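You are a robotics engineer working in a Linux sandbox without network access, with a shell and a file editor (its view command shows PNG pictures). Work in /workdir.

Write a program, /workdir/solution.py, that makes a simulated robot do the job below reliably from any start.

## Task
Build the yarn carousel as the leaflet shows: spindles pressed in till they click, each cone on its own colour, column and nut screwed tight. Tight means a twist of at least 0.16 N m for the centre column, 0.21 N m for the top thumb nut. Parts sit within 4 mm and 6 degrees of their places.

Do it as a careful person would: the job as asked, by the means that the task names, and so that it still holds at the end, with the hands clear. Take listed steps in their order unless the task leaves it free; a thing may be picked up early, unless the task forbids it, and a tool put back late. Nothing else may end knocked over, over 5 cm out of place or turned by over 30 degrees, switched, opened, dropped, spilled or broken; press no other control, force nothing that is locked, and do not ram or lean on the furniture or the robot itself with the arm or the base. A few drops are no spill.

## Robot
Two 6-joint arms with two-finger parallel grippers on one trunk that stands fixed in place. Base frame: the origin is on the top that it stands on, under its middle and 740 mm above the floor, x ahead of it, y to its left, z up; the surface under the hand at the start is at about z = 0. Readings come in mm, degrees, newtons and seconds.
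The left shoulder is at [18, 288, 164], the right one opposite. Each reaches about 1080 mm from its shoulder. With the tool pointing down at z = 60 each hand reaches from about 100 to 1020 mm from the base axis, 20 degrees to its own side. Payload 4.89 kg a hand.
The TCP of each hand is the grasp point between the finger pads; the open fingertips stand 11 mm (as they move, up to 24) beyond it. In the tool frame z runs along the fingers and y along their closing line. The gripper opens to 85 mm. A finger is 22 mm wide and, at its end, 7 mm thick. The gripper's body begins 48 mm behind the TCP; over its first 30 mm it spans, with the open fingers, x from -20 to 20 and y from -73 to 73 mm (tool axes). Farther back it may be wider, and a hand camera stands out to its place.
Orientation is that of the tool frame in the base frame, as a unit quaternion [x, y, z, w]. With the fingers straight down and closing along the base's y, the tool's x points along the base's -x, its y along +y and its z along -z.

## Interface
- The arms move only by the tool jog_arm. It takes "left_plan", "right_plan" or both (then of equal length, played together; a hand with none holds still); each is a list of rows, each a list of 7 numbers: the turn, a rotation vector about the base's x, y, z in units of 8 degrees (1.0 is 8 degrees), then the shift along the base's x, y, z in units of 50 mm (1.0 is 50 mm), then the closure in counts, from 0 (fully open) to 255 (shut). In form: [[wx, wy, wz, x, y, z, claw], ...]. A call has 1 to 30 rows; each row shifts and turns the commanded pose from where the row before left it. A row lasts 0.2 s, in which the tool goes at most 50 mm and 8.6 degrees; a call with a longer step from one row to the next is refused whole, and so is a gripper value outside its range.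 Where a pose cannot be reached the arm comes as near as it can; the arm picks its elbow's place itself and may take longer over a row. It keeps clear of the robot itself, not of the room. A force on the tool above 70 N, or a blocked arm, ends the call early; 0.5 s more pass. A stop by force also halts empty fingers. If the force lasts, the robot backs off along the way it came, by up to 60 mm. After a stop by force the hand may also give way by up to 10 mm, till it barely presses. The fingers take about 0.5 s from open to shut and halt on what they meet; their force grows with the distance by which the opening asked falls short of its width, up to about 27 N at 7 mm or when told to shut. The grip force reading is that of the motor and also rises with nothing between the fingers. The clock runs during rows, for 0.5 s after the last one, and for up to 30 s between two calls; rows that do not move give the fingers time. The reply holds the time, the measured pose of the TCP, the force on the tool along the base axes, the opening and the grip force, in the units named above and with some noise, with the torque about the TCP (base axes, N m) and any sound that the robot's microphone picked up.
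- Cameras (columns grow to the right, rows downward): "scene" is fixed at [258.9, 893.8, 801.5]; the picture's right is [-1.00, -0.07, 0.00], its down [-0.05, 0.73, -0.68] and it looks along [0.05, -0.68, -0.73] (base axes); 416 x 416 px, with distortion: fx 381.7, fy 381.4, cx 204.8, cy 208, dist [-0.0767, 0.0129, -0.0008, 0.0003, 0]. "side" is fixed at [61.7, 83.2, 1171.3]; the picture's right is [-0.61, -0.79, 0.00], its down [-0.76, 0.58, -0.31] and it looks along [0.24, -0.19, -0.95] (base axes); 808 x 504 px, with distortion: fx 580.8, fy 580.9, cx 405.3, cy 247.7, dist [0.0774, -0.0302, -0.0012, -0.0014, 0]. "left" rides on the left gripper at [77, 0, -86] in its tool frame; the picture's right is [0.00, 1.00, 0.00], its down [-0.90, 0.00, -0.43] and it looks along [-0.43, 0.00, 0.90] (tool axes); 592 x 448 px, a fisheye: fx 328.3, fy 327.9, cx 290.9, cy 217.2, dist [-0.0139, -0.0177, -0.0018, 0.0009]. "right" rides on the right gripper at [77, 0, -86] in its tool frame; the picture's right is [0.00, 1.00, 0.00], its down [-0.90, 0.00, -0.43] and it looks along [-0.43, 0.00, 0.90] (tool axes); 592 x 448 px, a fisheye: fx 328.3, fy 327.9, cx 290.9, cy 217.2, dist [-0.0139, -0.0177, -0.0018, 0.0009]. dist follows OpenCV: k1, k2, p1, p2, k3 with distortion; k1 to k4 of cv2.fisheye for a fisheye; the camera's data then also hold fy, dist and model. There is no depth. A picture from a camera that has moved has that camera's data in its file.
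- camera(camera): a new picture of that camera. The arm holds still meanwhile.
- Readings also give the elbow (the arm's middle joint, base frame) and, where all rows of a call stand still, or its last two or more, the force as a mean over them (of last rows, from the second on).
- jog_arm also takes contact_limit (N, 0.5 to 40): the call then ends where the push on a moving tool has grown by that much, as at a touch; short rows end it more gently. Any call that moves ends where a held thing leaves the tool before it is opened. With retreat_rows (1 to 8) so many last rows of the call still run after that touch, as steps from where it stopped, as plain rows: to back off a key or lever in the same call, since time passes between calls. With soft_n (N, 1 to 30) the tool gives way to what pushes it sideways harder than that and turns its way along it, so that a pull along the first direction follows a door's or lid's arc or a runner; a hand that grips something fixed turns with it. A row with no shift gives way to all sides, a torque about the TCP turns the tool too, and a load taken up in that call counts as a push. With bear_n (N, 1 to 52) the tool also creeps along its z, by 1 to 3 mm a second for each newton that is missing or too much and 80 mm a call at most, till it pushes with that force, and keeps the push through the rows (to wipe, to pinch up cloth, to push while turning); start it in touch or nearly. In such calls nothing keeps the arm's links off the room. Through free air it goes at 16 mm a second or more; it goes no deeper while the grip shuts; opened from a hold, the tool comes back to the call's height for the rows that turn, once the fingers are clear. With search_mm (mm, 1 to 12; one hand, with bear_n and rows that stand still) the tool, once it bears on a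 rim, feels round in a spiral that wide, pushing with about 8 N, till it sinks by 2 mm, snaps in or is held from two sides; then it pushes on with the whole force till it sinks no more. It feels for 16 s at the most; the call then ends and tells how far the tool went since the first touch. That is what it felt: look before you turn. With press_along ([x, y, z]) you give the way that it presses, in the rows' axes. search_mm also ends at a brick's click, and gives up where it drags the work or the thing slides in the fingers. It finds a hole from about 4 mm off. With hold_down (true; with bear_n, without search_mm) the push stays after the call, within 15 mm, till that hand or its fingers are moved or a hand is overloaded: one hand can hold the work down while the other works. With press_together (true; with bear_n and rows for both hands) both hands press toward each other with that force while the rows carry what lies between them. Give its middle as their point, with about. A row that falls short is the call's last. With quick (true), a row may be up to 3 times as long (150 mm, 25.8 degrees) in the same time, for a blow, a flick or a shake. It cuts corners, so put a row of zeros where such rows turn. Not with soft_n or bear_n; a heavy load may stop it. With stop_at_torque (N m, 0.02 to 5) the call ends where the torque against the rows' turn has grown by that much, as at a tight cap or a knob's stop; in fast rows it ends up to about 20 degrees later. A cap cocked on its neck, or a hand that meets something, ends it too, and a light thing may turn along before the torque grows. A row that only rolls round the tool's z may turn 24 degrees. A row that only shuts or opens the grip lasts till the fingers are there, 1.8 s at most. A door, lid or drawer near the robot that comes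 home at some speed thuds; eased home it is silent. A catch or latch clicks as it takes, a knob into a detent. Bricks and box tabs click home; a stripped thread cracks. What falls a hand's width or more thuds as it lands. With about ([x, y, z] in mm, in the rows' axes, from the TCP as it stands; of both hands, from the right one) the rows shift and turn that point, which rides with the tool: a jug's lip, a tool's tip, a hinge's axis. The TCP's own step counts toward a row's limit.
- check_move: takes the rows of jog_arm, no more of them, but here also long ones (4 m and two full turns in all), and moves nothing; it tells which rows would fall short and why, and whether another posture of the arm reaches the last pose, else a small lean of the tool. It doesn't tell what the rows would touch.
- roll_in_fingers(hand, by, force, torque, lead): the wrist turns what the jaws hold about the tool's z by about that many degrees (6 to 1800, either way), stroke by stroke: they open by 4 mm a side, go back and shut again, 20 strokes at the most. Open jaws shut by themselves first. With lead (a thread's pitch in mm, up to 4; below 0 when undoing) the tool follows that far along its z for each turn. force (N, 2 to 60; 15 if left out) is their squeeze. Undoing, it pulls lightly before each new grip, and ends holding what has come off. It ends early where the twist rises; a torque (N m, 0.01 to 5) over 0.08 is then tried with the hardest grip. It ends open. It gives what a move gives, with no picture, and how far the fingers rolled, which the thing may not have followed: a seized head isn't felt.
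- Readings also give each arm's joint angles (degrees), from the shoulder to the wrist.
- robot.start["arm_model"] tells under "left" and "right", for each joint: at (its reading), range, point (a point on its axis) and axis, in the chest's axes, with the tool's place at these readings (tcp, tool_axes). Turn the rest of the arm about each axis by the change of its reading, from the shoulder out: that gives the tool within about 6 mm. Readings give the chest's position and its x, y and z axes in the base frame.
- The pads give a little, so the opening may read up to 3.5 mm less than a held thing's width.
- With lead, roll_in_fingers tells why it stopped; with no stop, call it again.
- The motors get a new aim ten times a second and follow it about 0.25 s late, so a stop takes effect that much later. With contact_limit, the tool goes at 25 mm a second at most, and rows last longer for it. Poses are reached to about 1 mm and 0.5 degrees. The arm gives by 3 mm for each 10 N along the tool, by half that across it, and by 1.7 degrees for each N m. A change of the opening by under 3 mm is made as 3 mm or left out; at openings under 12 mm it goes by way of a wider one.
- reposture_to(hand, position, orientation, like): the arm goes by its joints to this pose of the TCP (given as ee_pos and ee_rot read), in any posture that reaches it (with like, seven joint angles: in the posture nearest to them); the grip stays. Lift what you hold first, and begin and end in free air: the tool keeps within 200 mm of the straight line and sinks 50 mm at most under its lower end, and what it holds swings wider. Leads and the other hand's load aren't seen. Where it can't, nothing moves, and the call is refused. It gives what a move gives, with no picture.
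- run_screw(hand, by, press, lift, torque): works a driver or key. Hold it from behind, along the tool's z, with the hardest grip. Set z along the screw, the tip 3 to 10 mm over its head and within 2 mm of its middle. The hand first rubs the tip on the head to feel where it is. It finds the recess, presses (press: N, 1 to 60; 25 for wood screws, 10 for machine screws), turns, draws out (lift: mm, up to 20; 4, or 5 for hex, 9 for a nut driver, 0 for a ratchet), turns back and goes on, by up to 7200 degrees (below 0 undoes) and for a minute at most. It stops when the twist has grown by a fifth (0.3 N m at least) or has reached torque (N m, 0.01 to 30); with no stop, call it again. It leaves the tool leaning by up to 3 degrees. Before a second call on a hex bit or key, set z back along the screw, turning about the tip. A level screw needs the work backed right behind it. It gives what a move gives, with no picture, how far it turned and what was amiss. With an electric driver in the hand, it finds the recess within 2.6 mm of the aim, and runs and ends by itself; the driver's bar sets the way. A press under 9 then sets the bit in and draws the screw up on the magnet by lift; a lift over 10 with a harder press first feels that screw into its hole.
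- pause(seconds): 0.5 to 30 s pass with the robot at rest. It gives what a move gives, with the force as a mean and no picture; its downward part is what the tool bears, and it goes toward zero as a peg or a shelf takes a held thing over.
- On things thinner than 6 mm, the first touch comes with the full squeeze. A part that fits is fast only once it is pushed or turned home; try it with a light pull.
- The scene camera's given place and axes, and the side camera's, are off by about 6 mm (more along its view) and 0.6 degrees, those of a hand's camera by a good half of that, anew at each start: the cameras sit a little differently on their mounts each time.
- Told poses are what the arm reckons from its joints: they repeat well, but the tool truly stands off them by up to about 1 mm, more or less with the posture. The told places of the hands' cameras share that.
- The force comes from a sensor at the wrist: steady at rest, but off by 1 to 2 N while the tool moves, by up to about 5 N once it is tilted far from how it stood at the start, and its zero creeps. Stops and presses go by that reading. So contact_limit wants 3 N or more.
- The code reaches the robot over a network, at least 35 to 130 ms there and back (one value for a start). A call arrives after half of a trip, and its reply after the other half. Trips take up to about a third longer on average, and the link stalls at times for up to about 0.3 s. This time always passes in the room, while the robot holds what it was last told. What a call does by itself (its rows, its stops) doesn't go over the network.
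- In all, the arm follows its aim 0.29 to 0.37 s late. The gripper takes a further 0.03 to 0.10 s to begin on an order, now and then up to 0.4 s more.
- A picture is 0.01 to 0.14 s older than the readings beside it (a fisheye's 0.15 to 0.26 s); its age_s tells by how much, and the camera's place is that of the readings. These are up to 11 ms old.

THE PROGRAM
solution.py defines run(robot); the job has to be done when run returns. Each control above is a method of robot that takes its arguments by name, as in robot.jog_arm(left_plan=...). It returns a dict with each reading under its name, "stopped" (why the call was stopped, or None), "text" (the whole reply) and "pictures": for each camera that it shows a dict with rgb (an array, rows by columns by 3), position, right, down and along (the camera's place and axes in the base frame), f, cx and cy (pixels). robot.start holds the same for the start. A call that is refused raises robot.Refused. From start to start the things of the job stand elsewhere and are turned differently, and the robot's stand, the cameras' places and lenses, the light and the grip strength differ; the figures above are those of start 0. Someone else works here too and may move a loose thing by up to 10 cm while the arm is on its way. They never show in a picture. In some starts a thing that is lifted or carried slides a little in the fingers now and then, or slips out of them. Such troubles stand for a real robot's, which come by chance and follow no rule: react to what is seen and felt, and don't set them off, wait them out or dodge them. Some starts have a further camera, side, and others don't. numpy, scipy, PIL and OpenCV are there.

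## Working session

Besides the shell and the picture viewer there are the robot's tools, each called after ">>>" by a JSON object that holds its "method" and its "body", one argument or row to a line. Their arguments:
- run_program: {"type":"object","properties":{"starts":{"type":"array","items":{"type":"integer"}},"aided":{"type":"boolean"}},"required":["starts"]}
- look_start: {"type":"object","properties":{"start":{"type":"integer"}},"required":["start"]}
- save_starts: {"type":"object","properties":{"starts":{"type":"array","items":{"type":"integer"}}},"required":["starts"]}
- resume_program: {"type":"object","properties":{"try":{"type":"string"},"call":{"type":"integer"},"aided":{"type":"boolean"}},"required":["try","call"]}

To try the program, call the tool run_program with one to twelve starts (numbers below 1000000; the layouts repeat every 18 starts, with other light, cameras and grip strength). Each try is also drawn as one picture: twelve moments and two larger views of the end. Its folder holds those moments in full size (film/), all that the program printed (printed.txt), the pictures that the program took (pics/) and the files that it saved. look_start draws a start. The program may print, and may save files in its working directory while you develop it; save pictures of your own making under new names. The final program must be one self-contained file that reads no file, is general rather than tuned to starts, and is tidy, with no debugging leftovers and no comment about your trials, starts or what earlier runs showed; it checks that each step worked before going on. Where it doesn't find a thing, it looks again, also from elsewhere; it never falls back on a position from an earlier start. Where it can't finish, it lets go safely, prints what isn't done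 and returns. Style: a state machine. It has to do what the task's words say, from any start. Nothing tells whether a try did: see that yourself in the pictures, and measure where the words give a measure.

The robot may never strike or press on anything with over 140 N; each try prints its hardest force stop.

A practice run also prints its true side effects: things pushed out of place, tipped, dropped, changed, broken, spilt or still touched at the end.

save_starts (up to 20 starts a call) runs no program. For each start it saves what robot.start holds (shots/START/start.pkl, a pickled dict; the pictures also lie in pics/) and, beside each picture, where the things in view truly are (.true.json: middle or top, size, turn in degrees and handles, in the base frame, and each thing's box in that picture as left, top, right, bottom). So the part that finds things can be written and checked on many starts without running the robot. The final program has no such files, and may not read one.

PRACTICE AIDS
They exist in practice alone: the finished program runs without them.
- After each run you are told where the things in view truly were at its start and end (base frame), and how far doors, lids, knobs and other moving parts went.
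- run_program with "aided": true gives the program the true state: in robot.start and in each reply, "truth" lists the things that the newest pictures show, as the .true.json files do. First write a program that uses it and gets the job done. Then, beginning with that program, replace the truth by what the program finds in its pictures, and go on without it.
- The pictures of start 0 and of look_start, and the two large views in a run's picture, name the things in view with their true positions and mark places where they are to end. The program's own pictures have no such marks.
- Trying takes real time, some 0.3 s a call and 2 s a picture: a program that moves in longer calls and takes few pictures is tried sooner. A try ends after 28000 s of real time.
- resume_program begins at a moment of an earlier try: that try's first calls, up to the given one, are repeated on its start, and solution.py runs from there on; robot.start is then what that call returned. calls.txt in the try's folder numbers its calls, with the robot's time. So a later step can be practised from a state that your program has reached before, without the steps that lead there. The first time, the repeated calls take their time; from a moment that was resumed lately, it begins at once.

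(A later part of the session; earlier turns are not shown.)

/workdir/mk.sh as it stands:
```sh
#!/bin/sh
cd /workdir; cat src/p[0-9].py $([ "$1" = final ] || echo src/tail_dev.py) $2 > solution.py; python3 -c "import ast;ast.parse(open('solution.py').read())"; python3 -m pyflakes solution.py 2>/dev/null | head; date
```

```bash
cd /workdir && cat src/p5.py
```

```text
# ---------------------------------------------------------------------------------------------
# Grips
# ---------------------------------------------------------------------------------------------

FINGER_HALF_WIDTH, SPOKE_DODGE = 11.0, 5.0
LEAST_GAP = -4.0
LEAN_LIMITS = (-63.0, 50.0)

# What comes next for a held part, by how it sits in the fingers, and the cost of taking it so.
MOUNT, STAND_UP, HAND_OVER, LAY_DOWN = 'mount', 'stand up', 'hand over', 'lay down'
HANDLING_COSTS = {MOUNT: 0.0, STAND_UP: 25.0, HAND_OVER: 30.0, LAY_DOWN: 250.0, None: np.inf}


def between_spokes(guide, yaw):
    """The nearest yaw at which one of the yarn guide's spokes runs between the fingers, and that spoke's way."""
    spokes = toward(120.0 * np.arange(3)) @ guide.axes.T
    spoke = spokes[np.abs(spokes @ toward(yaw)).argmax()]
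    return yaw + wrap(2.0 * (bearing(spoke) - yaw)) / 2.0, spoke


def grip_pose(part, yaw, pitch, along=0.0):
    """The pose at which the middle of the pads' contact lies on the part's axis; so far along a fallen one."""
    kind, solid = part.kind, part.solid
    if solid.upright:
        contact, depth = solid.point([0, 0, kind.pinch + kind.bite]), kind.bite
    else:
        contact = solid.point([0, 0, along])
        depth = float(np.clip(contact[2] - solid.lowest - 1.5, 3.0, 12.0))
    if solid.upright and solid.shape is GUIDE:
        yaw, spoke = between_spokes(solid, yaw)
        contact = contact + SPOKE_DODGE * spoke
    tilt = -np.degrees(np.arctan2(solid.axis @ toward(yaw), solid.axis[2])) * (solid.upright and solid.shape.squat)
    lean, side = np.radians(max(abs(pitch - tilt), 0.01)), 1.0 if pitch < tilt else -1.0
    inset = (min(depth / np.tan(lean), 2 * FINGER_HALF_WIDTH * np.cos(lean)) - depth * np.tan(lean)) / 2
    corner = contact + axes_of(pose_at(contact, yaw, tilt)) @ [-side * inset, 0.0, depth]
    axes = axes_of(pose_at(corner, yaw, pitch))
    return pose_at(corner + axes @ [side * FINGER_HALF_WIDTH, 0.0, -fingertip(kind.width)], yaw, pitch)


def possible_grips(part):
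    solid = part.solid
    if solid.upright:
        yaws = solid.spin + np.arange(0.0, 360.0, 60.0) if solid.shape is GUIDE else np.arange(0.0, 360.0, 15.0)
        ways = (yaws, np.arange(0.0, -61.0, -15.0))
    else:
        yaws = bearing(solid.axis) + np.arange(0.0, 360.0, 15.0 if solid.axis[2] < -0.95 else 180.0)
        ways = (yaws, np.arange(-60.0, 46.0, 7.5), np.arange(18.0, max(solid.shape.drums[0][2] - 5.0, 19.0), 9.0))
    return np.array([grip_pose(part, *way) for way in itertools.product(*ways)])


def alike(grips, grip):
    """Which of the grips are much the same as the given one."""
    return ((np.linalg.norm(grips[:, :3] - grip[:3], axis=1) < 25.0)
            & (np.abs(wrap(grips[:, 3:] - grip[3:])) < [20.0, 10.0]).all(1))


def look_pose(part, grip):
    """The pose on the way to a grip at which the fingertips are still well above the part."""
    lean = np.radians(grip[4])
    return backed_off(grip, (part.solid.top + 25.0 - grip[2]) / np.cos(lean) + fingertip(part.kind.width))


def approach_opening(part):
    return min(part.kind.width + 22.0, FULL_OPENING)


def in_tool(solid, place, axes):
    return Solid(solid.shape, (solid.origin - place) @ axes, axes.T @ solid.axes)


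def in_room(held, place, axes):
    return Solid(held.shape, place + axes @ held.origin, axes @ held.axes)


def pinched(solid, place, axes):
    """A solid in the tool frame, once the pads have drawn it midway between them."""
    held = in_tool(solid, place, axes)
    squaring = Rotation.align_vectors([held.axis * [1, 0, 1]], [held.axis])[0].as_matrix()
    return Solid(held.shape, held.origin * [1, 0, 1], squaring @ held.axes)


def hold_height(held):
    """How far along a held part's axis the fingertips lie."""
    return float((20.0 * UP - held.origin) @ held.axis)


def righting_pitch(held):
    """The pitch at which a held part stands upright."""
    return float(np.degrees(np.arctan2(-held.axis[0], -held.axis[2])))


def resting_pitch(held):
    """The pitch at which a held part can be set down on the mat, and whether it then stands."""
    for turn in (-90.0, 90.0, 0.0) if held.shape is SPINDLE else (0.0, -90.0, 90.0):
        pitch = wrap(righting_pitch(held) + turn)
        if LEAN_LIMITS[0] < pitch < LEAN_LIMITS[1]:
            return pitch, turn == 0.0
    return None, False


def handling(kind, held):
    righting, (resting, stands) = righting_pitch(held), resting_pitch(held)
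    if abs(righting) <= (2.5 if kind.twist else 48.0 if held.shape is SPINDLE and hold_height(held) > 45.0 else 10.0):
        return MOUNT
    if held.shape.height > 60.0 and 72.0 < righting < 112.0 and hold_height(held) < kind.pinch - 8.0:
        return HAND_OVER
    return STAND_UP if stands else None if resting is None else LAY_DOWN


def awkwardness(kind, held):
    """The cost of holding a part so."""
    plan = handling(kind, held)
    cost = HANDLING_COSTS[plan] + held.shape.squat * (250.0 * abs(held.axis[1]) + 100.0 * abs(held.axis[0]))
    if plan in (STAND_UP, LAY_DOWN):
        pitch = resting_pitch(held)[0]
        return cost + 0.02 * pitch ** 2 + max(pitch - 10.0, 0.0) + 100.0 * (held.shape is SPINDLE)
    return cost + (0.3 * abs(hold_height(held) - 30.0) if plan is HAND_OVER else 0.0)


def putting_pose(held, place, yaw, pitch):
    """The pose at which the held part rests on the place."""
    pose = pose_at(np.zeros(3), yaw, pitch)
    solid = in_room(held, pose[:3], axes_of(pose))
    return shifted(pose, np.subtract(place, solid.origin if solid.upright else [*solid.middle[:2], solid.lowest]))


def refitted(kind, held, picture, may_tilt):
    """How a part sits in the fingers by a picture; a slide or a tilt counts only where it shows plainly."""
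    place, axes = picture.tcp, picture.tool_axes
    pads = place + axes[:, 2] * (fingertip(kind.width) - 0.5 * kind.bite)

    def fit(last, slide, tilt, loose):
        turn = Rotation.from_rotvec(np.radians(tilt) * axes[:, 1]).as_matrix()
        guess = Solid(last.shape, pads + turn @ (last.origin - slide * UP - pads), turn @ last.axes)
        tip = np.r_[np.cross(axes[:, 1], guess.origin - pads), axes[:, 1]]
        shifts = [np.r_[shift, 0, 0, 0] for shift in (0.25 * axes[:, 0], 0.4 * axes[:, 1], 0.2 * UP)]
        freedom = np.array(shifts + [0.03 * loose * tip, np.r_[0, 0, 0, 0.1 * guess.axis]]).T
        return fit_edges(guess, [picture], freedom, reach=3.0 + 2.0 * loose), guess

    last = in_room(held, place, axes)
    share, best = fit(last, 0.0, 0.0, False)
    slides = [(slide, 0.0, False) for slide in np.arange(1.5, 16.0, 1.5)]
    tilts = [(0.0, tilt, True) for tilt in np.arange(-30.0, 31.0, 6.0)]
    for changes in [slides] + [tilts] * may_tilt:
        if share < 0.75:
            other_share, other = max((fit(last, *change) for change in changes), key=FIRST)
            if other_share > max(share + 0.18, 0.68):
                share, best, last = other_share, other, other
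    return in_tool(best, place, axes) if share > 0.4 else held


# ---------------------------------------------------------------------------------------------
# The job, as a state machine: each state is a method that returns the next one
# ---------------------------------------------------------------------------------------------

SURVEY_STATIONS = ((300, 25), (470, 5), (480, -28), (330, -45), (300, -80))
SURVEY_HEIGHT, PARKING = 390.0, (380, 15, 400.0)
HOVER, LEEWAY, THREAD_PITCH = 25.0, 6.0, 1.25
PROBES = np.vstack([np.zeros(3), 1.8 * toward(60.0 * np.arange(6)), 3.1 * toward(30.0 + 60.0 * np.arange(6))])

# How often a state may be entered for one part; every loop of the machine passes through one of these.
MOST_VISITS = {'rise': 3, 'survey': 3, 'search': 8, 'approach': 16, 'carry': 16, 'recover': 14, 'press_on_top': 5}


class Job:
    def __init__(self, robot):
        self.robot = robot
        self.failures = (Setback, robot.Refused)
        self.arms = [Arm(robot, side, self.hear) for side in ('left', 'right')]
        self.table = Table(self.arms)
        self.part = self.held = self.grip = None
        self.first_pictures, self.first_visits = [], Counter()
        self.yaw, self.surveys = 0.0, 0

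    def run(self):
        state = self.rise
        while state is not None:
            state = self.step(state)

    def step(self, state):
        """Runs a state and gives the next one: recover after a setback, give_up once a state has come too often."""
        self.visits[state.__name__] += 1
        if self.visits[state.__name__] > MOST_VISITS.get(state.__name__, np.inf):
            return self.give_up
        try:
            return state()
        except self.failures as setback:
            print(f'{self.part.name if self.part else "getting ready"}: {setback}')
            return self.recover

    # ----- helpers -----

    @property
    def visits(self):
        return self.first_visits if self.part is None else self.part.visits

    @property
    def setbacks(self):
        return self.visits['recover']

    def hear(self, sound, place):
        """A snap tells that the spindle by the hand has clicked in, and a pop that it has come loose."""
        if self.table.turntable.home:
            spindle = self.table.spindle_nearest(place)
            spindle.fastened = sound == 'snap'
            spindle.home = spindle.home and spindle.fastened

    def other(self, arm):
        return self.arms[arm is self.arms[0]]

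    def obstacles(self, arm, without=None, parked=True):
        other, posts = self.other(arm), self.table.posts(without)
        if self.table.column.home and self.part is not None and self.part.solid is None and self.held is None:
            posts = np.vstack([posts, [*self.table.foot.origin[:2], *PERCH_ROOM]])
        return Obstacles(posts, self.table.strays(), self.table.easel,
                         other.balls(other.station(*PARKING) if parked else other.pose, self.load_balls(other)))

    def load_balls(self, arm):
        """The hand with what it holds."""
        hand = hand_balls(max(arm.opening, arm.asked_opening))
        return hand if self.held is None or arm is not self.arm else np.vstack([hand, self.held.balls()])

    def go(self, arm, goal, rest=3):
        """Takes an arm to a pose in free air; tells whether there was a way."""
        balls, obstacles = self.load_balls(arm), self.obstacles(arm, parked=False)
        legs = arm.route_to(goal, balls, obstacles) if arm.gaps(goal[None], balls, obstacles)[0] > 8.0 else None
        if legs is not None and not arm.follow(legs, rest=rest):
            raise Setback('the arm was stopped on its way')
        return legs is not None

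    def park(self, arm):
        goal = arm.station(*PARKING)
        if np.linalg.norm(arm.place - goal[:3]) > 20.0 and not self.go(arm, goal, rest=0):
            arm.line(shifted(arm.pose, 60.0 * UP))
            if not self.go(arm, goal, rest=0):
                raise Setback(f'no way to park the {arm.side} arm')

    def take_over(self, arm):
        self.park(self.other(arm))
        self.arm = arm

    def gripping(self):
        return self.arm.opening > max(self.arm.asked_opening + 1.1, 4.0)

    def holding(self):
        return self.held is not None and self.gripping() and self.part.kind.fits(self.arm.opening)

    def move(self, goal, **options):
        """A short straight move that has to go through."""
        if not self.arm.line(goal, **options):
            raise Setback('the hand was stopped')

    def check_hold(self):
        if not self.holding():
            raise Setback('it has left the fingers')

    def recheck_held(self, picture):
        may_tilt = self.setbacks > 0 or abs(righting_pitch(self.held)) > 20.0
        self.held = refitted(self.part.kind, self.held, picture, may_tilt)

    def held_solid(self):
        return in_room(self.held, self.arm.place, self.arm.axes)

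    def underside(self):
        return self.held_solid().origin[2]

    def on_its_peg(self):
        solid, seat = self.held_solid(), self.table.seat_of(self.part)
        return apart(solid.origin, seat) < 5.0 and solid.origin[2] < self.part.kind.entry - 2.0 and solid.axis[2] > 0.96

    def finishing(self):
        """The state that takes the part home, once it is on its peg or in its socket."""
        return self.screw if self.part.kind.twist else self.press if self.part.shape is SPINDLE else self.slide_home

    def survey_pictures(self):
        pictures = []
        for arm in self.arms:
            self.take_over(arm)
            arm.asked_opening = FULL_OPENING
            for radius, angle in SURVEY_STATIONS:
                shift = 11.0 * (self.surveys % 3)
                if self.go(arm, arm.station(radius - shift, angle + shift, SURVEY_HEIGHT - 2 * shift, -25.0)):
                    pictures.append((arm, arm.look()))
            tints = [picture.tint for owner, picture in pictures if owner is arm]
            arm.tint = np.median(tints, 0) if tints else arm.tint
        self.surveys += 1
        return pictures

    def views_of(self, place):
        """Pictures of a place, from above and from the sides that an arm can get to."""
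        pictures = []
        costs = {arm: abs(apart(place, arm.base) - 400.0) + 80.0 * (arm is not self.arm) for arm in self.arms}
        for arm in sorted(costs, key=costs.get):
            self.take_over(arm)
            arm.asked_opening = FULL_OPENING
            for turn, pitch in ((-100, 15), (0, -25), (0, 20), (100, 15), (155, 10)):
                sight = pose_at(place, arm.heading_to(place) + turn + 9.0 * (self.setbacks % 3 - 1), pitch)
                if any(self.go(arm, backed_off(sight, distance)) for distance in (175.0, 240.0, 310.0)):
                    pictures.append(arm.look())
            if len(pictures) >= 3:
                break
        return pictures

    # ----- getting to know the table -----

    def rise(self):
        for arm in self.arms:
            arm.line(pose_at([*arm.place[:2], PARKING[2]], arm.pose[3]))
        self.park(self.arms[0])
        return self.first_survey

    def first_survey(self):
        self.first_pictures = self.survey_pictures()
        self.table.take_stock([picture for _, picture in self.first_pictures])
        if self.table.foot is None or self.table.easel is None:
            raise Setback('the foot or the leaflet is not seen')
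        return self.calibrate

    def calibrate(self):
        """Corrects each camera's place on its hand by views of the foot from several sides."""
        for arm in self.arms[::-1]:
            self.take_over(arm)
            if not any(self.calibrate_camera(arm) for _ in range(3)):
                print(f'the {arm.side} camera keeps its told place')
        for arm, picture in self.first_pictures:
            picture.remount(arm.mount)
        foot = self.table.foot
        self.table.take_stock([picture for _, picture in self.first_pictures])
        self.table.foot = foot
        return self.choose
< truncated lines 334-549 >
...ing it in its place -----

    def free_spots(self, radius):
        """Bare places on the mat, where a part can be set down and taken again from straight above."""
        arm = self.arm
        taker = self.other(arm) if arm is self.part.blocked else arm
        places = grid_points((100, 520), (-680, 680), 20.0)
        rim = places[:, None] + (radius + 15.0) * toward(np.arange(8) * 45.0)
        bare = np.any([picture.is_of(('mat',), rim) for picture in self.table.pictures], 0).all(1)
        column = np.c_[places, np.full(len(places), radius)][:, None]
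        room = np.minimum(gap_to_posts(column, self.table.posts()), self.table.easel.gap(column) - 30.0)
        room = np.minimum(room, np.hypot(*(places - self.table.foot.origin)[:, :2].T) - 110.0 - radius)
        reach = np.hypot(*(places - taker.base)[:, :2].T)
        usable = bare & (room > 12.0) & (reach > 290.0) & (reach < 700.0)
        places, room = places[usable], room[usable]
        if not len(places):
            return places
        balls, obstacles = hand_balls(approach_opening(self.part)), self.obstacles(taker)
        gaps = np.max([taker.gaps(np.array([pose_at(place + 30.0 * UP, yaw) for place in places]), balls, obstacles)
                       for yaw in (-60.0, 0.0, 60.0)], 0)
        costs = np.hypot(*(places - arm.place)[:, :2].T) + 6.0 * np.maximum(55.0 - room, 0.0)
        return places[[i for i in np.argsort(costs) if gaps[i] > 8.0]]

    def bring(self, place, hover, pitch):
        """Carries the held part over a place, turned so that it can come down on it; tells whether it did."""
        arm, part = self.arm, self.part
        self.take_over(arm)
        balls, obstacles = hand_balls(part.kind.width + 14.0), self.obstacles(arm)
        spokes = self.table.turntable.solid.spin if part.shape is GUIDE else 0.0
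        yaws = np.arange(0.0, 360.0, 10.0) + spokes - wrap(self.held_solid().spin - arm.pose[3])
        lows = np.array([putting_pose(self.held, place, yaw, pitch) for yaw in yaws])
        highs = lows + [0, 0, hover - place[2], 0, 0]
        gaps = np.minimum(arm.gaps(lows, balls, obstacles), arm.gaps(highs, balls, obstacles))
        rolls, roll_now = arm.posture(lows)[1], arm.posture(arm.pose[None])[1][0]
        lying = abs(wrap(pitch - righting_pitch(self.held))) > 45.0
        costs = (3.0 * np.maximum(15.0 - gaps, 0.0) + 0.03 * np.abs(rolls - roll_now)
                 + (0.3 if part.kind.twist else 0.04) * np.abs(np.abs(rolls) - 90.0 * lying)
                 + 20.0 * lying * (np.abs(np.abs(rolls) - 90.0) > 45.0)
                 + 50.0 * (part.shape is GUIDE) * (np.arange(len(yaws)) % 12 > 0)
                 + 15.0 * (self.setbacks > 0) * (np.abs(wrap(yaws - self.yaw)) < 35.0))
        for leeway, i in itertools.product((LEEWAY, 0.0), [i for i in np.argsort(costs) if gaps[i] >= 0.0][:8]):
            legs = arm.route_to(highs[i], self.load_balls(arm), obstacles, between(highs[i], lows[i], 4), leeway)
            if legs is not None:
                self.yaw = yaws[i]
                if not arm.follow(legs, step=32.0, rest=3):
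                    raise Setback('the carry was cut short')
                return True
        return False

    def carry(self):
        self.check_hold()
        kind, plan = self.part.kind, handling(self.part.kind, self.held)
        hover = max(kind.entry, self.table.foot.top * (kind.seat < 24)) + HOVER
        if plan is HAND_OVER:
            return self.offer
        if plan is MOUNT:
            if self.bring(self.table.seat_of(self.part), hover, righting_pitch(self.held)):
                return self.align
            self.part.blocked = self.arm
        if resting_pitch(self.held)[0] is None:
            raise Setback('there is no way to its place')
        return self.set_down

    def set_down(self):
        """Puts the held part on a bare place of the mat, to take it anew."""
        arm, part = self.arm, self.part
        pitch, stands = resting_pitch(self.held)
        for spot in self.free_spots(part.shape.radius if stands else 0.6 * max(part.shape.height, 50.0))[:60:4]:
            if self.bring(spot, 22.0 + 15.0 * part.shape.squat, pitch or 0.0):
                self.recheck_held(arm.look())
                pitch, stands = resting_pitch(self.held)
                just_above = putting_pose(self.held, spot + 8.0 * UP, self.yaw, pitch or 0.0)
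                stands = arm.line(just_above, step=5.0, contact_limit=6.0) and stands
                arm.lower(18.0, 1.2, 4.0)
                part.solid = self.held_solid()
                if stands:
                    part.solid = Solid(part.shape, spot, spun(part.solid.spin))
                self.let_go()
                if not stands:
                    part.lose(spot)
                return self.choose
        if apart(self.held_solid().middle, part.taken_from.middle) < 10.0:
            self.put_down_here()
        raise Setback('there is no way to a bare place')

    def align(self):
        """Looks at the held part and at its place in one picture."""
        arm, table = self.arm, self.table
        self.check_hold()
        picture, last = arm.look(), table.seat_of(self.part)
        self.recheck_held(picture)
        if self.part is not table.turntable:
            if not any(table.recheck_carousel(picture, span, [self.held_solid()]) for span in (10.0, 120.0)):
                raise Setback('the carousel is not seen')
        tipped = abs(righting_pitch(self.held) - arm.pose[4]) > 10.0 or handling(self.part.kind, self.held) is not MOUNT
        if tipped or apart(last, table.seat_of(self.part)) > 12.0:
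            return self.carry
        return self.probe if self.part.shape is SPINDLE else self.insert

    def try_entry(self, offset, height, depth):
        """Lowers the part gently from above its peg or socket; tells whether it went in by that depth."""
        kind = self.part.kind
        place = (self.table.seat_of(self.part) + offset) * [1, 1, 0] + (kind.entry + height) * UP
        self.arm.settle(putting_pose(self.held, place, self.yaw, righting_pitch(self.held)), self.held.origin)
        self.check_hold()
        self.arm.lower(self.underside() - kind.entry + depth + 2.0, 1.2, 5.0)
        self.check_hold()
        return self.underside() < kind.entry - depth

    def insert(self):
        """Lowers the part onto its peg, and feels for the hole where it meets the rim."""
        arm, kind = self.arm, self.part.kind
        depth = 3.0 if kind.twist else 5.0
        if not self.try_entry(0.0, 6.0, depth):
            arm.line(arm.pose, rest=10, bear_n=6.0, search_mm=4.0 + min(self.setbacks, 3), press_along=[0, 0, -1])
            self.check_hold()
            if self.underside() > kind.entry - depth + 0.7:
                raise Setback('it did not go on')
        return self.finishing()

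    def probe(self):
        """Feels for a spindle's socket by straight touches, which neither tip it nor turn the turntable."""
        entry, depth = self.part.kind.entry, 5.0
        for index, offset in enumerate(PROBES):
            if not self.try_entry(offset, 2.0 if index else 6.0, depth) and self.underside() < entry - 2.0:
                self.arm.lower(self.underside() - entry + depth + 2.0, 1.0, 8.0)
            if self.underside() < entry - depth:
                return self.press
            self.move(shifted(self.arm.pose, 3.0 * UP))
        raise Setback('it did not find its socket')

    def slide_home(self):
        arm, kind = self.arm, self.part.kind
        arm.lower(self.underside() - kind.seat - 5.0, 4.0, 9.0)
        for push in (5.0, 10.0):
            if self.holding() and self.underside() > kind.seat + 2.5:
                arm.lower(self.underside() - kind.seat + 3.0, 1.2, push)
        if self.holding() and self.underside() > kind.seat + 4.0:
            raise Setback('it stuck on the way down')
        return self.release

    def press(self):
        """Pushes a spindle into its socket, as hard as the fingers can before they slide on it."""
        arm, part = self.arm, self.part
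        arm.lower(self.underside() - part.kind.seat + (7.0 if abs(arm.pose[4]) < 20.0 else 1.0), 1.0, 20.0)
        arm.adopt_pose()
        part.solid = Solid(SPINDLE, self.held_solid().origin * [1, 1, 0] + part.kind.seat * UP)
        self.let_go()
        return self.press_on_top

    def press_on_top(self):
        """Presses a spindle right home with the shut fingertips."""
        part, seat = self.part, self.table.seat_of(self.part)
        top = part.solid.origin + (SPINDLE.height + fingertip(0.0)) * UP
        for arm in (self.arm, self.other(self.arm)):
            self.take_over(arm)
            yaws = np.r_[arm.pose[3], arm.heading_to(top) + np.array([0.0, 60.0, -60.0, 120.0, -120.0])]
            gaps = arm.gaps(np.array([pose_at(top, yaw) for yaw in yaws]), hand_balls(0.0), self.obstacles(arm, part))
            if any(self.go(arm, pose_at(top + 21.0 * UP, yaw), rest=0) for yaw in yaws[gaps > 4.0]):
                break
        else:
            raise Setback('there is no way to press it')
        arm.set_opening(0.0, rest=5)
        arm.settle(pose_at(top + 6.0 * UP, arm.pose[3]), fingertip(0.0) * UP)
        harder = 1.5 * (self.visits['press_on_top'] - 1)
        pressed = arm.lower(20.0 + harder, 1.0, 28.0 + 2.0 * harder) or arm.push > 20.0
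        felt = top[2] - 7.0 < arm.place[2] < top[2] + 2.5
        arm.line(shifted(arm.pose, 35.0 * UP), step=10.0)
        if not (pressed and felt and (part.fastened or self.visits['press_on_top'] > 2)):
            part.lose(seat)
            raise Setback('it did not click home')
        part.solid, part.home, part.fastened = Solid(SPINDLE, seat), True, True
        return self.choose

    def screw(self):
        """Rolls the part down its thread, till it bears the twist without turning."""
        arm, kind = self.arm, self.part.kind
        arm.lower(self.underside() - kind.seat, 1.0, 4.0)
        stops = 0
        for torque in [kind.twist] * 5 + [0.82 * kind.twist] * 3:
            tight, rolled = arm.roll(torque, THREAD_PITCH)
            stops = stops + 1 if tight else 0
            if stops >= (1 if rolled < 10.0 else 3):
                return self.release
        arm.set_opening(0.0, rest=6)
        raise Setback('it does not come tight')

    def let_go(self):
        """Opens the fingers and takes the hand up and clear."""
        arm, self.held = self.arm, None
        arm.set_opening(max(arm.opening, min(self.part.kind.width + 14.0, FULL_OPENING)), rest=4)
        arm.adopt_pose()
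        arm.line(shifted(arm.pose, max(self.part.solid.top + 45.0 - arm.place[2], 10.0) * UP), step=20.0, rest=3)

    def release(self):
        part = self.part
        part.solid = Solid(part.shape, self.table.seat_of(part), spun(self.held_solid().spin))
        part.home = part.fastened = True
        self.let_go()
        return self.turn_spokes if part.shape is GUIDE else self.verify

    def turn_spokes(self):
        """Takes the yarn guide again and turns it, where its spokes miss the red, yellow and blue cones."""
        arm, guide, picture = self.arm, self.part, self.arm.look()
        seated = self.table.is_seated(guide, picture)
        find_spin(guide.solid, [picture])
        miss = wrap(3.0 * (self.table.turntable.solid.spin - guide.solid.spin)) / 3.0
        if abs(miss) < 2.5 or not seated or self.visits['turn_spokes'] > 4:
            return self.verify
        self.move(grip_pose(guide, arm.pose[3], 0.0), step=5.0, rest=3, contact_limit=8.0)
        self.held = self.pinch(arm, guide.solid)
        yaw = arm.pose[3] + np.clip(miss, -15.0, 15.0)
        self.move(putting_pose(self.held, guide.solid.origin, yaw, 0.0), rest=3, contact_limit=8.0)
        return self.release

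    def verify(self):
        """Checks in a picture that the part sits at its place; in doubt, from other sides too."""
        part, table = self.part, self.table
        place = part.solid.origin * [1, 1, 0]
        if table.is_seated(part, self.arm.look()):
            return self.choose
        if sum(table.is_seated(part, view) for view in self.views_of(place)) > 1:
            return self.choose
        part.lose(place)
        raise Setback('it is not seen at its place')

    # ----- when a step fails, and the end -----

    def lift_clear(self):
        """Takes a held part off its peg or out of its socket; tells whether it came free."""
        solid = self.held_solid()
        rise = self.part.kind.entry + 8.0 - solid.lowest
        near = apart(solid.origin, self.table.seat_of(self.part)) < solid.shape.radius + 25.0
        goal = shifted(self.arm.pose, rise * UP)
        return not near or rise < 0.0 or any(
            self.arm.line(goal, step=3.0, contact_limit=np.clip(self.arm.push, 0.0, 20.0) + 10.0) for _ in range(2))

    def put_down_here(self):
        """Lowers what is between the fingers onto what is below it, and lets go."""
        arm = self.arm
        arm.lower(arm.place[2] - 20.0, 3.0, 4.0)
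        self.part.solid = self.held_solid()
        self.let_go()

    def recover(self):
        """Gets the hand clear, and picks the job up again from what it holds."""
        arm, part = self.arm, self.part
        arm.adopt_pose()
        if part is None:
            return self.rise
        part.failed_grips += [] if self.grip is None else [self.grip]
        if self.holding() and self.lift_clear() and self.holding():
            regrip = self.setbacks % 4 == 0 and resting_pitch(self.held)[0] is not None
            return self.set_down if regrip else self.carry
        if self.holding() and part.kind.twist and self.on_its_peg():
            return self.screw
        lost = self.held is not None
        if lost and self.gripping():
            self.put_down_here()
        else:
            arm.set_opening(min(max(arm.opening + 8.0 * self.gripping(), part.kind.width + 10.0), FULL_OPENING))
            arm.line(backed_off(arm.pose, 50.0), step=15.0)
        if lost or part.solid is not None and not part.solid.plumb:
            self.held = None
            part.lose(arm.place if part.solid is None else part.solid.middle)
        return self.choose

    def give_up(self):
        """Lets go of what the hand holds: on a bare place, or else where it is."""
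        with suppress(*self.failures):
            if self.holding() and self.lift_clear():
                self.set_down()
        with suppress(*self.failures):
            if self.held is not None and self.gripping():
                self.put_down_here()
        return self.withdraw

    def withdraw(self):
        for arm in (self.arm, self.other(self.arm)):
            with suppress(*self.failures):
                self.park(arm)
        return self.report

    def report(self):
        missing = [part.name for part in self.table.parts if not part.home]
        print('Not done: ' + ', '.join(missing) if missing else 'The carousel is built.')
        return None


def run(robot):
    Job(robot).run()
```

```bash
cd /workdir && sed -n 330,552p src/p5.py
```

```text
        foot = self.table.foot
        self.table.take_stock([picture for _, picture in self.first_pictures])
        self.table.foot = foot
        return self.choose

    def calibrate_camera(self, arm):
        foot, pictures = self.table.foot, []
        heading = arm.heading_to(foot.origin)
        for turn, height, pitch in ((0, 150, -20), (0, 250, 0), (-85, 145, 0), (85, 145, 0)):
            last = foot.origin
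            if any(self.go(arm, pose_at(last + (height + more) * UP, heading + turn, pitch)) for more in (0, 40, 80)):
                pictures.append(arm.look())
                found = seek(FOOT, FOOT_SURFACES, pictures[-1:], waist_grid(FOOT, foot.middle, 130.0))
                if found and apart(found[0][1].origin, last) > 20.0:
                    foot.origin = found[0][1].origin
                    return False
        mount, guess = arm.mount.copy(), foot.copy()
        fit_edges(guess, pictures, reach=16.0, mount=mount)
        if len(pictures) < 3 or fit_edges(guess, pictures, mount=mount) < 0.75:
            return False
        arm.mount, foot.origin = mount, guess.origin
        return True

    def survey(self):
        """Looks over the whole table anew, for a part that is not where it was thought to be."""
        table = self.table
        table.take_stock([picture for _, picture in self.survey_pictures()])
        if table.parts[0].home:
            if not any(table.recheck_carousel(picture, 120.0) for picture in self.views_of(table.foot.origin)):
                raise Setback('the carousel is not seen')
        if self.part.solid is None:
            self.part.leads = table.leads(self.part) + [table.foot.origin]
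            return self.search
        return self.choose

    def search(self):
        """Looks closely, from several sides, at the places where a fallen part may lie."""
        part, table = self.part, self.table
        while part.leads and part.solid is None:
            place = part.leads.pop(0)
            found = table.study(part, self.views_of(place), place)
            if found is not None and apart(found.middle, place) > 45.0:
                found = table.study(part, self.views_of(found.middle * [1, 1, 0]), found.middle)
            part.solid = found
        part.leads = []
        if part.solid is None:
            raise Setback('it is not seen')
        done_by_sight = part.shape not in (SPINDLE, GUIDE) and (part.fastened or not part.kind.twist)
        part.home = done_by_sight and table.is_at_seat(part)
        return self.choose

    # ----- taking a part -----

    def choose(self):
        part = self.part = next((part for part in self.table.parts if not part.home), None)
        if part is None:
            return self.withdraw
        if part.solid is None:
            return self.search if part.leads else self.survey
        return self.press_on_top if part.shape is SPINDLE and self.table.is_at_seat(part) else self.approach

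    def reaching_cost(self, arm, place):
        """The cost of working at a place with this arm: far out, or close to the other one's shoulder."""
        reach, cramped = apart(place, arm.base), apart(place, self.other(arm).base) < 345.0
        return 0.02 * reach + 0.5 * max(reach - 720.0, 0.0) + 60.0 * cramped

    def mounting_cost(self, arm):
        """The cost of leaving it to this arm to bring the part to its seat."""
        return self.reaching_cost(arm, self.table.seat_of(self.part)) + 300.0 * (arm is self.part.blocked)

    def grip_choices(self):
        """Grips with room for the hand, as (arm, pose, opening), the best first."""
        part, choices = self.part, []
        grips = possible_grips(part)
        looks = np.array([look_pose(part, grip) for grip in grips])
        holds = [in_tool(part.solid, grip[:3], axes_of(grip)) for grip in grips]
        awkward = np.array([awkwardness(part.kind, held) for held in holds])
        awkward += sum(20.0 * alike(grips, failed) for failed in part.failed_grips)
        handed_over = np.array([handling(part.kind, held) is HAND_OVER for held in holds])
        openings = ((approach_opening(part), 0.0), (part.kind.width + 10.0, 40.0))
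        for arm, (opening, narrow) in itertools.product(self.arms, openings):
            balls = np.vstack([hand_balls(opening), hand_balls(part.kind.width)[7:]])
            obstacles = self.obstacles(arm, part)
            gaps = np.min([arm.gaps(poses, balls, obstacles) for poses in (grips, (grips + looks) / 2, looks)], 0)
            costs = (awkward + narrow + 1.6 * np.abs(grips[:, 4]) + 0.06 * np.abs(arm.posture(grips)[1])
                     + 3.0 * np.maximum(18.0 - gaps, 0.0) + 60.0 * np.maximum(3.0 - gaps, 0.0)
                     + self.reaching_cost(arm, part.solid.origin) + 4.0 * (arm is not self.arm)
                     + np.where(handed_over, self.mounting_cost(self.other(arm)), self.mounting_cost(arm)))
            usable = np.flatnonzero((gaps >= LEAST_GAP) & np.isfinite(costs))
            choices += [(costs[i], arm, grips[i], opening) for i in usable]
        return [choice[1:] for choice in sorted(choices, key=FIRST)]

    def approach(self):
        """Brings a hand over the part, on a grip that the arm can make."""
        part, refusals = self.part, []
        for leeway, (arm, self.grip, opening) in itertools.product((LEEWAY, 0.0), self.grip_choices()):
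            if refusals.count((arm, self.grip[4], leeway)) < 8:
                self.take_over(arm)
                if part is self.table.turntable and not refusals:
                    self.look_at_foot()
                arm.asked_opening = opening
                over = look_pose(part, self.grip)
                legs = arm.route_to(over, self.load_balls(arm), self.obstacles(arm), [self.grip], leeway)
                if legs is None:
                    refusals.append((arm, self.grip[4], leeway))
                elif arm.follow(legs, rest=3):
                    return self.aim if part.solid.upright else self.take
                else:
                    raise Setback('the arm was stopped on its way')
        part.lose(part.solid.middle)
        raise Setback('no grip can be reached')

    def look_at_foot(self):
        """The turntable will hide the foot from the hand that carries it, so that hand looks first."""
        arm = self.arm
        for height in (130.0, 130.0, 190.0):
            last = self.table.foot.origin
            if (self.go(arm, pose_at(last + height * UP, arm.heading_to(last)))
                    and self.table.recheck_carousel(arm.look(), 130.0) and apart(last, self.table.foot.origin) < 10.0):
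                return
        raise Setback('the foot is not seen')

    def aim(self):
        """Looks at the part from just above; it may have been moved meanwhile."""
        part, planned = self.part, self.grip
        picture, spans = self.arm.look(), (12.0,) if part.shape is SPINDLE else (12.0, 120.0)
        if not any(self.table.recheck(part, picture, span) for span in spans):
            part.solid = None
            raise Setback('it is not where it was')
        self.grip = grip_pose(part, *planned[3:])
        return self.take if np.linalg.norm(self.grip - planned) < 8.0 else self.approach

    def take(self):
        arm, part = self.arm, self.part
        self.move(look_pose(part, self.grip))
        self.move(self.grip, step=5.0, rest=3, contact_limit=8.0)
        for _ in range(3 if part.solid.upright else 0):
            if not self.table.recheck(part, arm.look(), 8.0):
                raise Setback('it is not between the fingers')
            miss = grip_pose(part, *self.grip[3:])[:3] - arm.place
            if np.linalg.norm(miss) < 1.6:
                break
            self.move(shifted(arm.pose, miss), step=3.0, rest=3, contact_limit=8.0)
        askew = part.shape.squat and abs(part.solid.axis @ arm.axes[:, 1]) > 0.2
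        self.held = self.pinch(arm, part.solid)
        if part.shape is GUIDE:
            find_spin(part.solid, [arm.look()])
            self.held = pinched(part.solid, arm.place, arm.axes)
        part.solid, part.taken_from, part.fastened = None, part.solid, False
        if self.on_its_peg() and handling(part.kind, self.held) is MOUNT:
            return self.finishing()
        self.move(shifted(arm.pose, 30.0 * UP), step=5.0, contact_limit=12.0)
        if not self.lift_clear():
            raise Setback('it does not come free')
        return self.set_down if askew else self.carry

    def pinch(self, arm, solid):
        """Shuts a hand on the part; gives the part in its tool frame."""
        kind, held = self.part.kind, pinched(solid, arm.place, arm.axes)
        arm.set_opening(kind.width - 1.5 if kind.shape is PAD else 0.0, rest=6)
        if not kind.fits(arm.opening):
            raise Setback(f'the fingers shut at {arm.opening:.0f} mm')
        return held

    def upper_grip(self, pose):
        """The other hand's grip on the held part, clear of the fingers that hold it at this pose; and the way to it."""
        part = replace(self.part, solid=in_room(self.held, pose[:3], axes_of(pose)))
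        grip = grip_pose(part, pose[3] + 180.0, 0.0)
        grip[2] += max(hold_height(self.held) + FINGER_HALF_WIDTH + 7.0 - part.kind.pinch, 0.0)
        return grip, shifted(look_pose(part, grip), 8.0 * UP)

    def offer(self):
        """Holds a long part that lay on its side upright between the arms."""
        giver, taker = self.arm, self.other(self.arm)
        self.take_over(giver)
        places = np.vstack([grid_points((280, 520), (-160, 160), 40.0, z) for z in (130.0, 180.0, 230.0, 290.0)])
        pitch = righting_pitch(self.held)
        poses = np.array([putting_pose(self.held, place, giver.heading_to(place), pitch) for place in places])
        obstacles = self.obstacles(giver)
        gaps = giver.gaps(poses, self.load_balls(giver), obstacles)
        costs = (places[:, 2] + 0.5 * np.abs(np.hypot(*(places - giver.base)[:, :2].T) - 600.0)
                 + 2.0 * np.maximum(160.0 - np.hypot(*(places - self.table.foot.origin)[:, :2].T), 0.0))
        tries = 0
        for i in [i for i in np.argsort(costs) if gaps[i] > 25.0]:
            obstacles.other_arm = giver.balls(poses[i], self.load_balls(giver))
            grip, over = self.upper_grip(poses[i])
            if taker.gaps(over[None], hand_balls(approach_opening(self.part)), obstacles)[0] > 14.0 and tries < 6:
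                tries += 1
                if not taker.short_rows(np.vstack([taker.swing(taker.pose, over), grip])) and self.go(giver, poses[i]):
                    return self.receive
        return self.set_down

    def receive(self):
        """The other hand takes the offered part from above, and the first one lets go."""
        giver, taker, part = self.arm, self.other(self.arm), self.part
        self.check_hold()
        self.recheck_held(giver.look())
        grip, over = self.upper_grip(giver.pose)
        taker.asked_opening = approach_opening(part)
        if not self.go(taker, over):
            raise Setback('the other hand does not get to it')
        try:
            self.check_hold()
            solid, pictures = self.held_solid(), [taker.look()]
            if not taker.line(grip, step=5.0, rest=3, contact_limit=6.0):
                raise Setback('the other hand was stopped')
            seen = solid.copy()
            if fit_edges(seen, pictures + [taker.look()], np.diag([2.0, 2.0, 2.0, 0.01, 0.01, 0.0]), 6.0) > 0.5:
                solid = seen
            self.arm, self.held = taker, self.pinch(taker, solid)
        except Setback:
            taker.set_opening(approach_opening(part))
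            taker.line(over, step=15.0)
            raise
        giver.set_opening(approach_opening(part), rest=4)
        giver.line(backed_off(giver.pose, 45.0), step=15.0)
        self.move(shifted(taker.pose, 50.0 * UP), step=15.0)
        return self.carry

    # ----- putting it in its place -----

    def free_spots(self, radius):
        """Bare places on the mat, where a part can be set down and taken again from straight above."""
```

```bash
cd /workdir && ls runs | tail -14; grep -n -i "roll" runs/039_start114/trace.txt | cut -c1-330 | head -20; echo; grep -n -i "roll" runs/035_start96/trace.txt | cut -c1-330 | head
```

```text
037_start100
038_start100
039_start102
039_start104
039_start105
039_start107
039_start108
039_start109
039_start112
039_start114
039_start116
039_start118
039_start121
039_start151
350:      406 left 842.5 [247.3, 45.2, 144.9] F [-0.6, 0.5, -0.5] op 41.2 [1440, 20, 0.3, 1.25] fingers rolled: 1060.0 / strokes: 7
351:      407 left 891.0 [247.3, 45.2, 143.1] F [0.0, -0.4, -0.2] op 41.6 [1440, 20, 0.3, 1.25] fingers rolled: 544.0 / strokes: 5 / stopped: the twist at the wrist rose to the torque asked for
352:      408 left 903.3 [247.5, 45.3, 143.4] F [0.1, 1.1, 0.1] op 41.2 [1440, 20, 0.3, 1.25] fingers rolled: 0.0 / strokes: 2 / stopped: the twist at the wrist rose to the torque asked for
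452:      504 right 1141.7 [247.5, 45.1, 203.0] F [0.7, 0.3, 0.2] op 47.2 [1440, 20, 0.32, 1.25] fingers rolled: 1050.0 / strokes: 7
453:      505 right 1207.4 [247.6, 45.2, 200.4] F [-0.5, -0.4, 0.4] op 47.2 [1440, 20, 0.32, 1.25] fingers rolled: 900.0 / strokes: 6
454:      506 right 1254.0 [247.8, 45.4, 199.5] F [-0.1, -0.2, 0.3] op 46.8 [1440, 20, 0.32, 1.25] fingers rolled: 301.0 / strokes: 5 / stopped: the twist at the wrist rose to the torque asked for
455:      507 right 1266.3 [247.7, 45.3, 199.7] F [-0.4, 0.3, 0.1] op 46.1 [1440, 20, 0.32, 1.25] fingers rolled: 5.0 / strokes: 2 / stopped: the twist at the wrist rose to the torque asked for

377:      434 left 833.1 [248.1, 45.3, 143.5] F [-0.8, 0.3, 0.0] op 41.6 [1440, 20, 0.3, 1.25] fingers rolled: 1060.0 / strokes: 7
378:      435 left 877.3 [247.4, 45.4, 142.3] F [-0.4, -0.2, 0.5] op 41.6 [1440, 20, 0.3, 1.25] fingers rolled: 389.0 / strokes: 5 / stopped: the twist at the wrist rose to the torque asked for
379:      436 left 889.7 [247.5, 45.3, 142.5] F [-0.9, -0.2, 0.1] op 41.3 [1440, 20, 0.3, 1.25] fingers rolled: 1.0 / strokes: 2 / stopped: the twist at the wrist rose to the torque asked for
494:      545 right 1134.5 [248.0, 46.1, 202.9] F [0.6, -0.3, -0.8] op 47.4 [1440, 20, 0.32, 1.25] fingers rolled: 1050.0 / strokes: 7
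495:      546 right 1197.0 [248.3, 45.0, 200.2] F [0.3, -0.3, -0.3] op 47.4 [1440, 20, 0.32, 1.25] fingers rolled: 900.0 / strokes: 6
496:      547 right 1232.3 [248.2, 45.8, 199.8] F [0.2, -0.2, -0.7] op 46.7 [1440, 20, 0.32, 1.25] fingers rolled: 229.0 / strokes: 4 / stopped: the twist at the wrist rose to the torque asked for
497:      548 right 1245.5 [248.6, 46.0, 199.9] F [0.3, -0.2, -0.7] op 48.0 [1440, 20, 0.32, 1.25] fingers rolled: 21.0 / strokes: 2 / stopped: the twist at the wrist rose to the torque asked for
498:      549 right 1257.7 [248.7, 46.0, 200.1] F [-0.1, -0.4, -0.6] op 47.4 [1440, 20, 0.32, 1.25] fingers rolled: 0.0 / strokes: 2 / stopped: the twist at the wrist rose to the torque asked for
```

```bash
cd /workdir && ls runs/039_start114 runs/039_start114/film | head -40; cat runs/039_start114/printed.txt | tail; ./mk.sh final; wc solution.py; awk 'length>120' solution.py | wc -l; grep -n "#" solution.py | cut -c1-150
```

```text
runs/039_start114:
calls.txt
film
film.png
log.pkl
pics
printed.txt
solution.py
trace.txt

runs/039_start114/film:
00_0s.png
01_42s.png
02_93s.png
03_140s.png
04_204s.png
05_285s.png
06_407s.png
07_564s.png
08_775s.png
09_938s.png
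10_1142s.png
11_1275s.png
The carousel is built.
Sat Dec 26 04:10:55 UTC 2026
  2028  11817 101441 solution.py
0
79:# ---------------------------------------------------------------------------------------------
80:# Room to move: the hand and the arm as balls, the things about them as posts and a wedge
81:# ---------------------------------------------------------------------------------------------
160:# ---------------------------------------------------------------------------------------------
161:# An arm: its posture, its routes and its moves
162:# ---------------------------------------------------------------------------------------------
375:# ---------------------------------------------------------------------------------------------
376:# The parts as solids of revolution, and their outlines
377:# ---------------------------------------------------------------------------------------------
569:# ---------------------------------------------------------------------------------------------
570:# Pictures
571:# ---------------------------------------------------------------------------------------------
573:# Looks of surfaces against the mat: log(red / green), log(blue / green) and log(brightness).
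746:# ---------------------------------------------------------------------------------------------
747:# Finding things in pictures
748:# ---------------------------------------------------------------------------------------------
901:# ---------------------------------------------------------------------------------------------
902:# What is known of the table
903:# ---------------------------------------------------------------------------------------------
941:# A part that falls on the built carousel may stay perched: at these heights and slopes, within this radius and top.
1192:# ---------------------------------------------------------------------------------------------
1193:# Grips
1194:# ---------------------------------------------------------------------------------------------
1200:# What comes next for a held part, by how it sits in the fingers, and the cost of taking it so.
1343:# ---------------------------------------------------------------------------------------------
1344:# The job, as a state machine: each state is a method that returns the next one
1345:# ---------------------------------------------------------------------------------------------
1352:# How often a state may be entered for one part; every loop of the machine passes through one of these.
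1383:    # ----- helpers -----
1496:    # ----- getting to know the table -----
1570:    # ----- taking a part -----
1738:    # ----- putting it in its place -----
1964:    # ----- when a step fails, and the end -----
```

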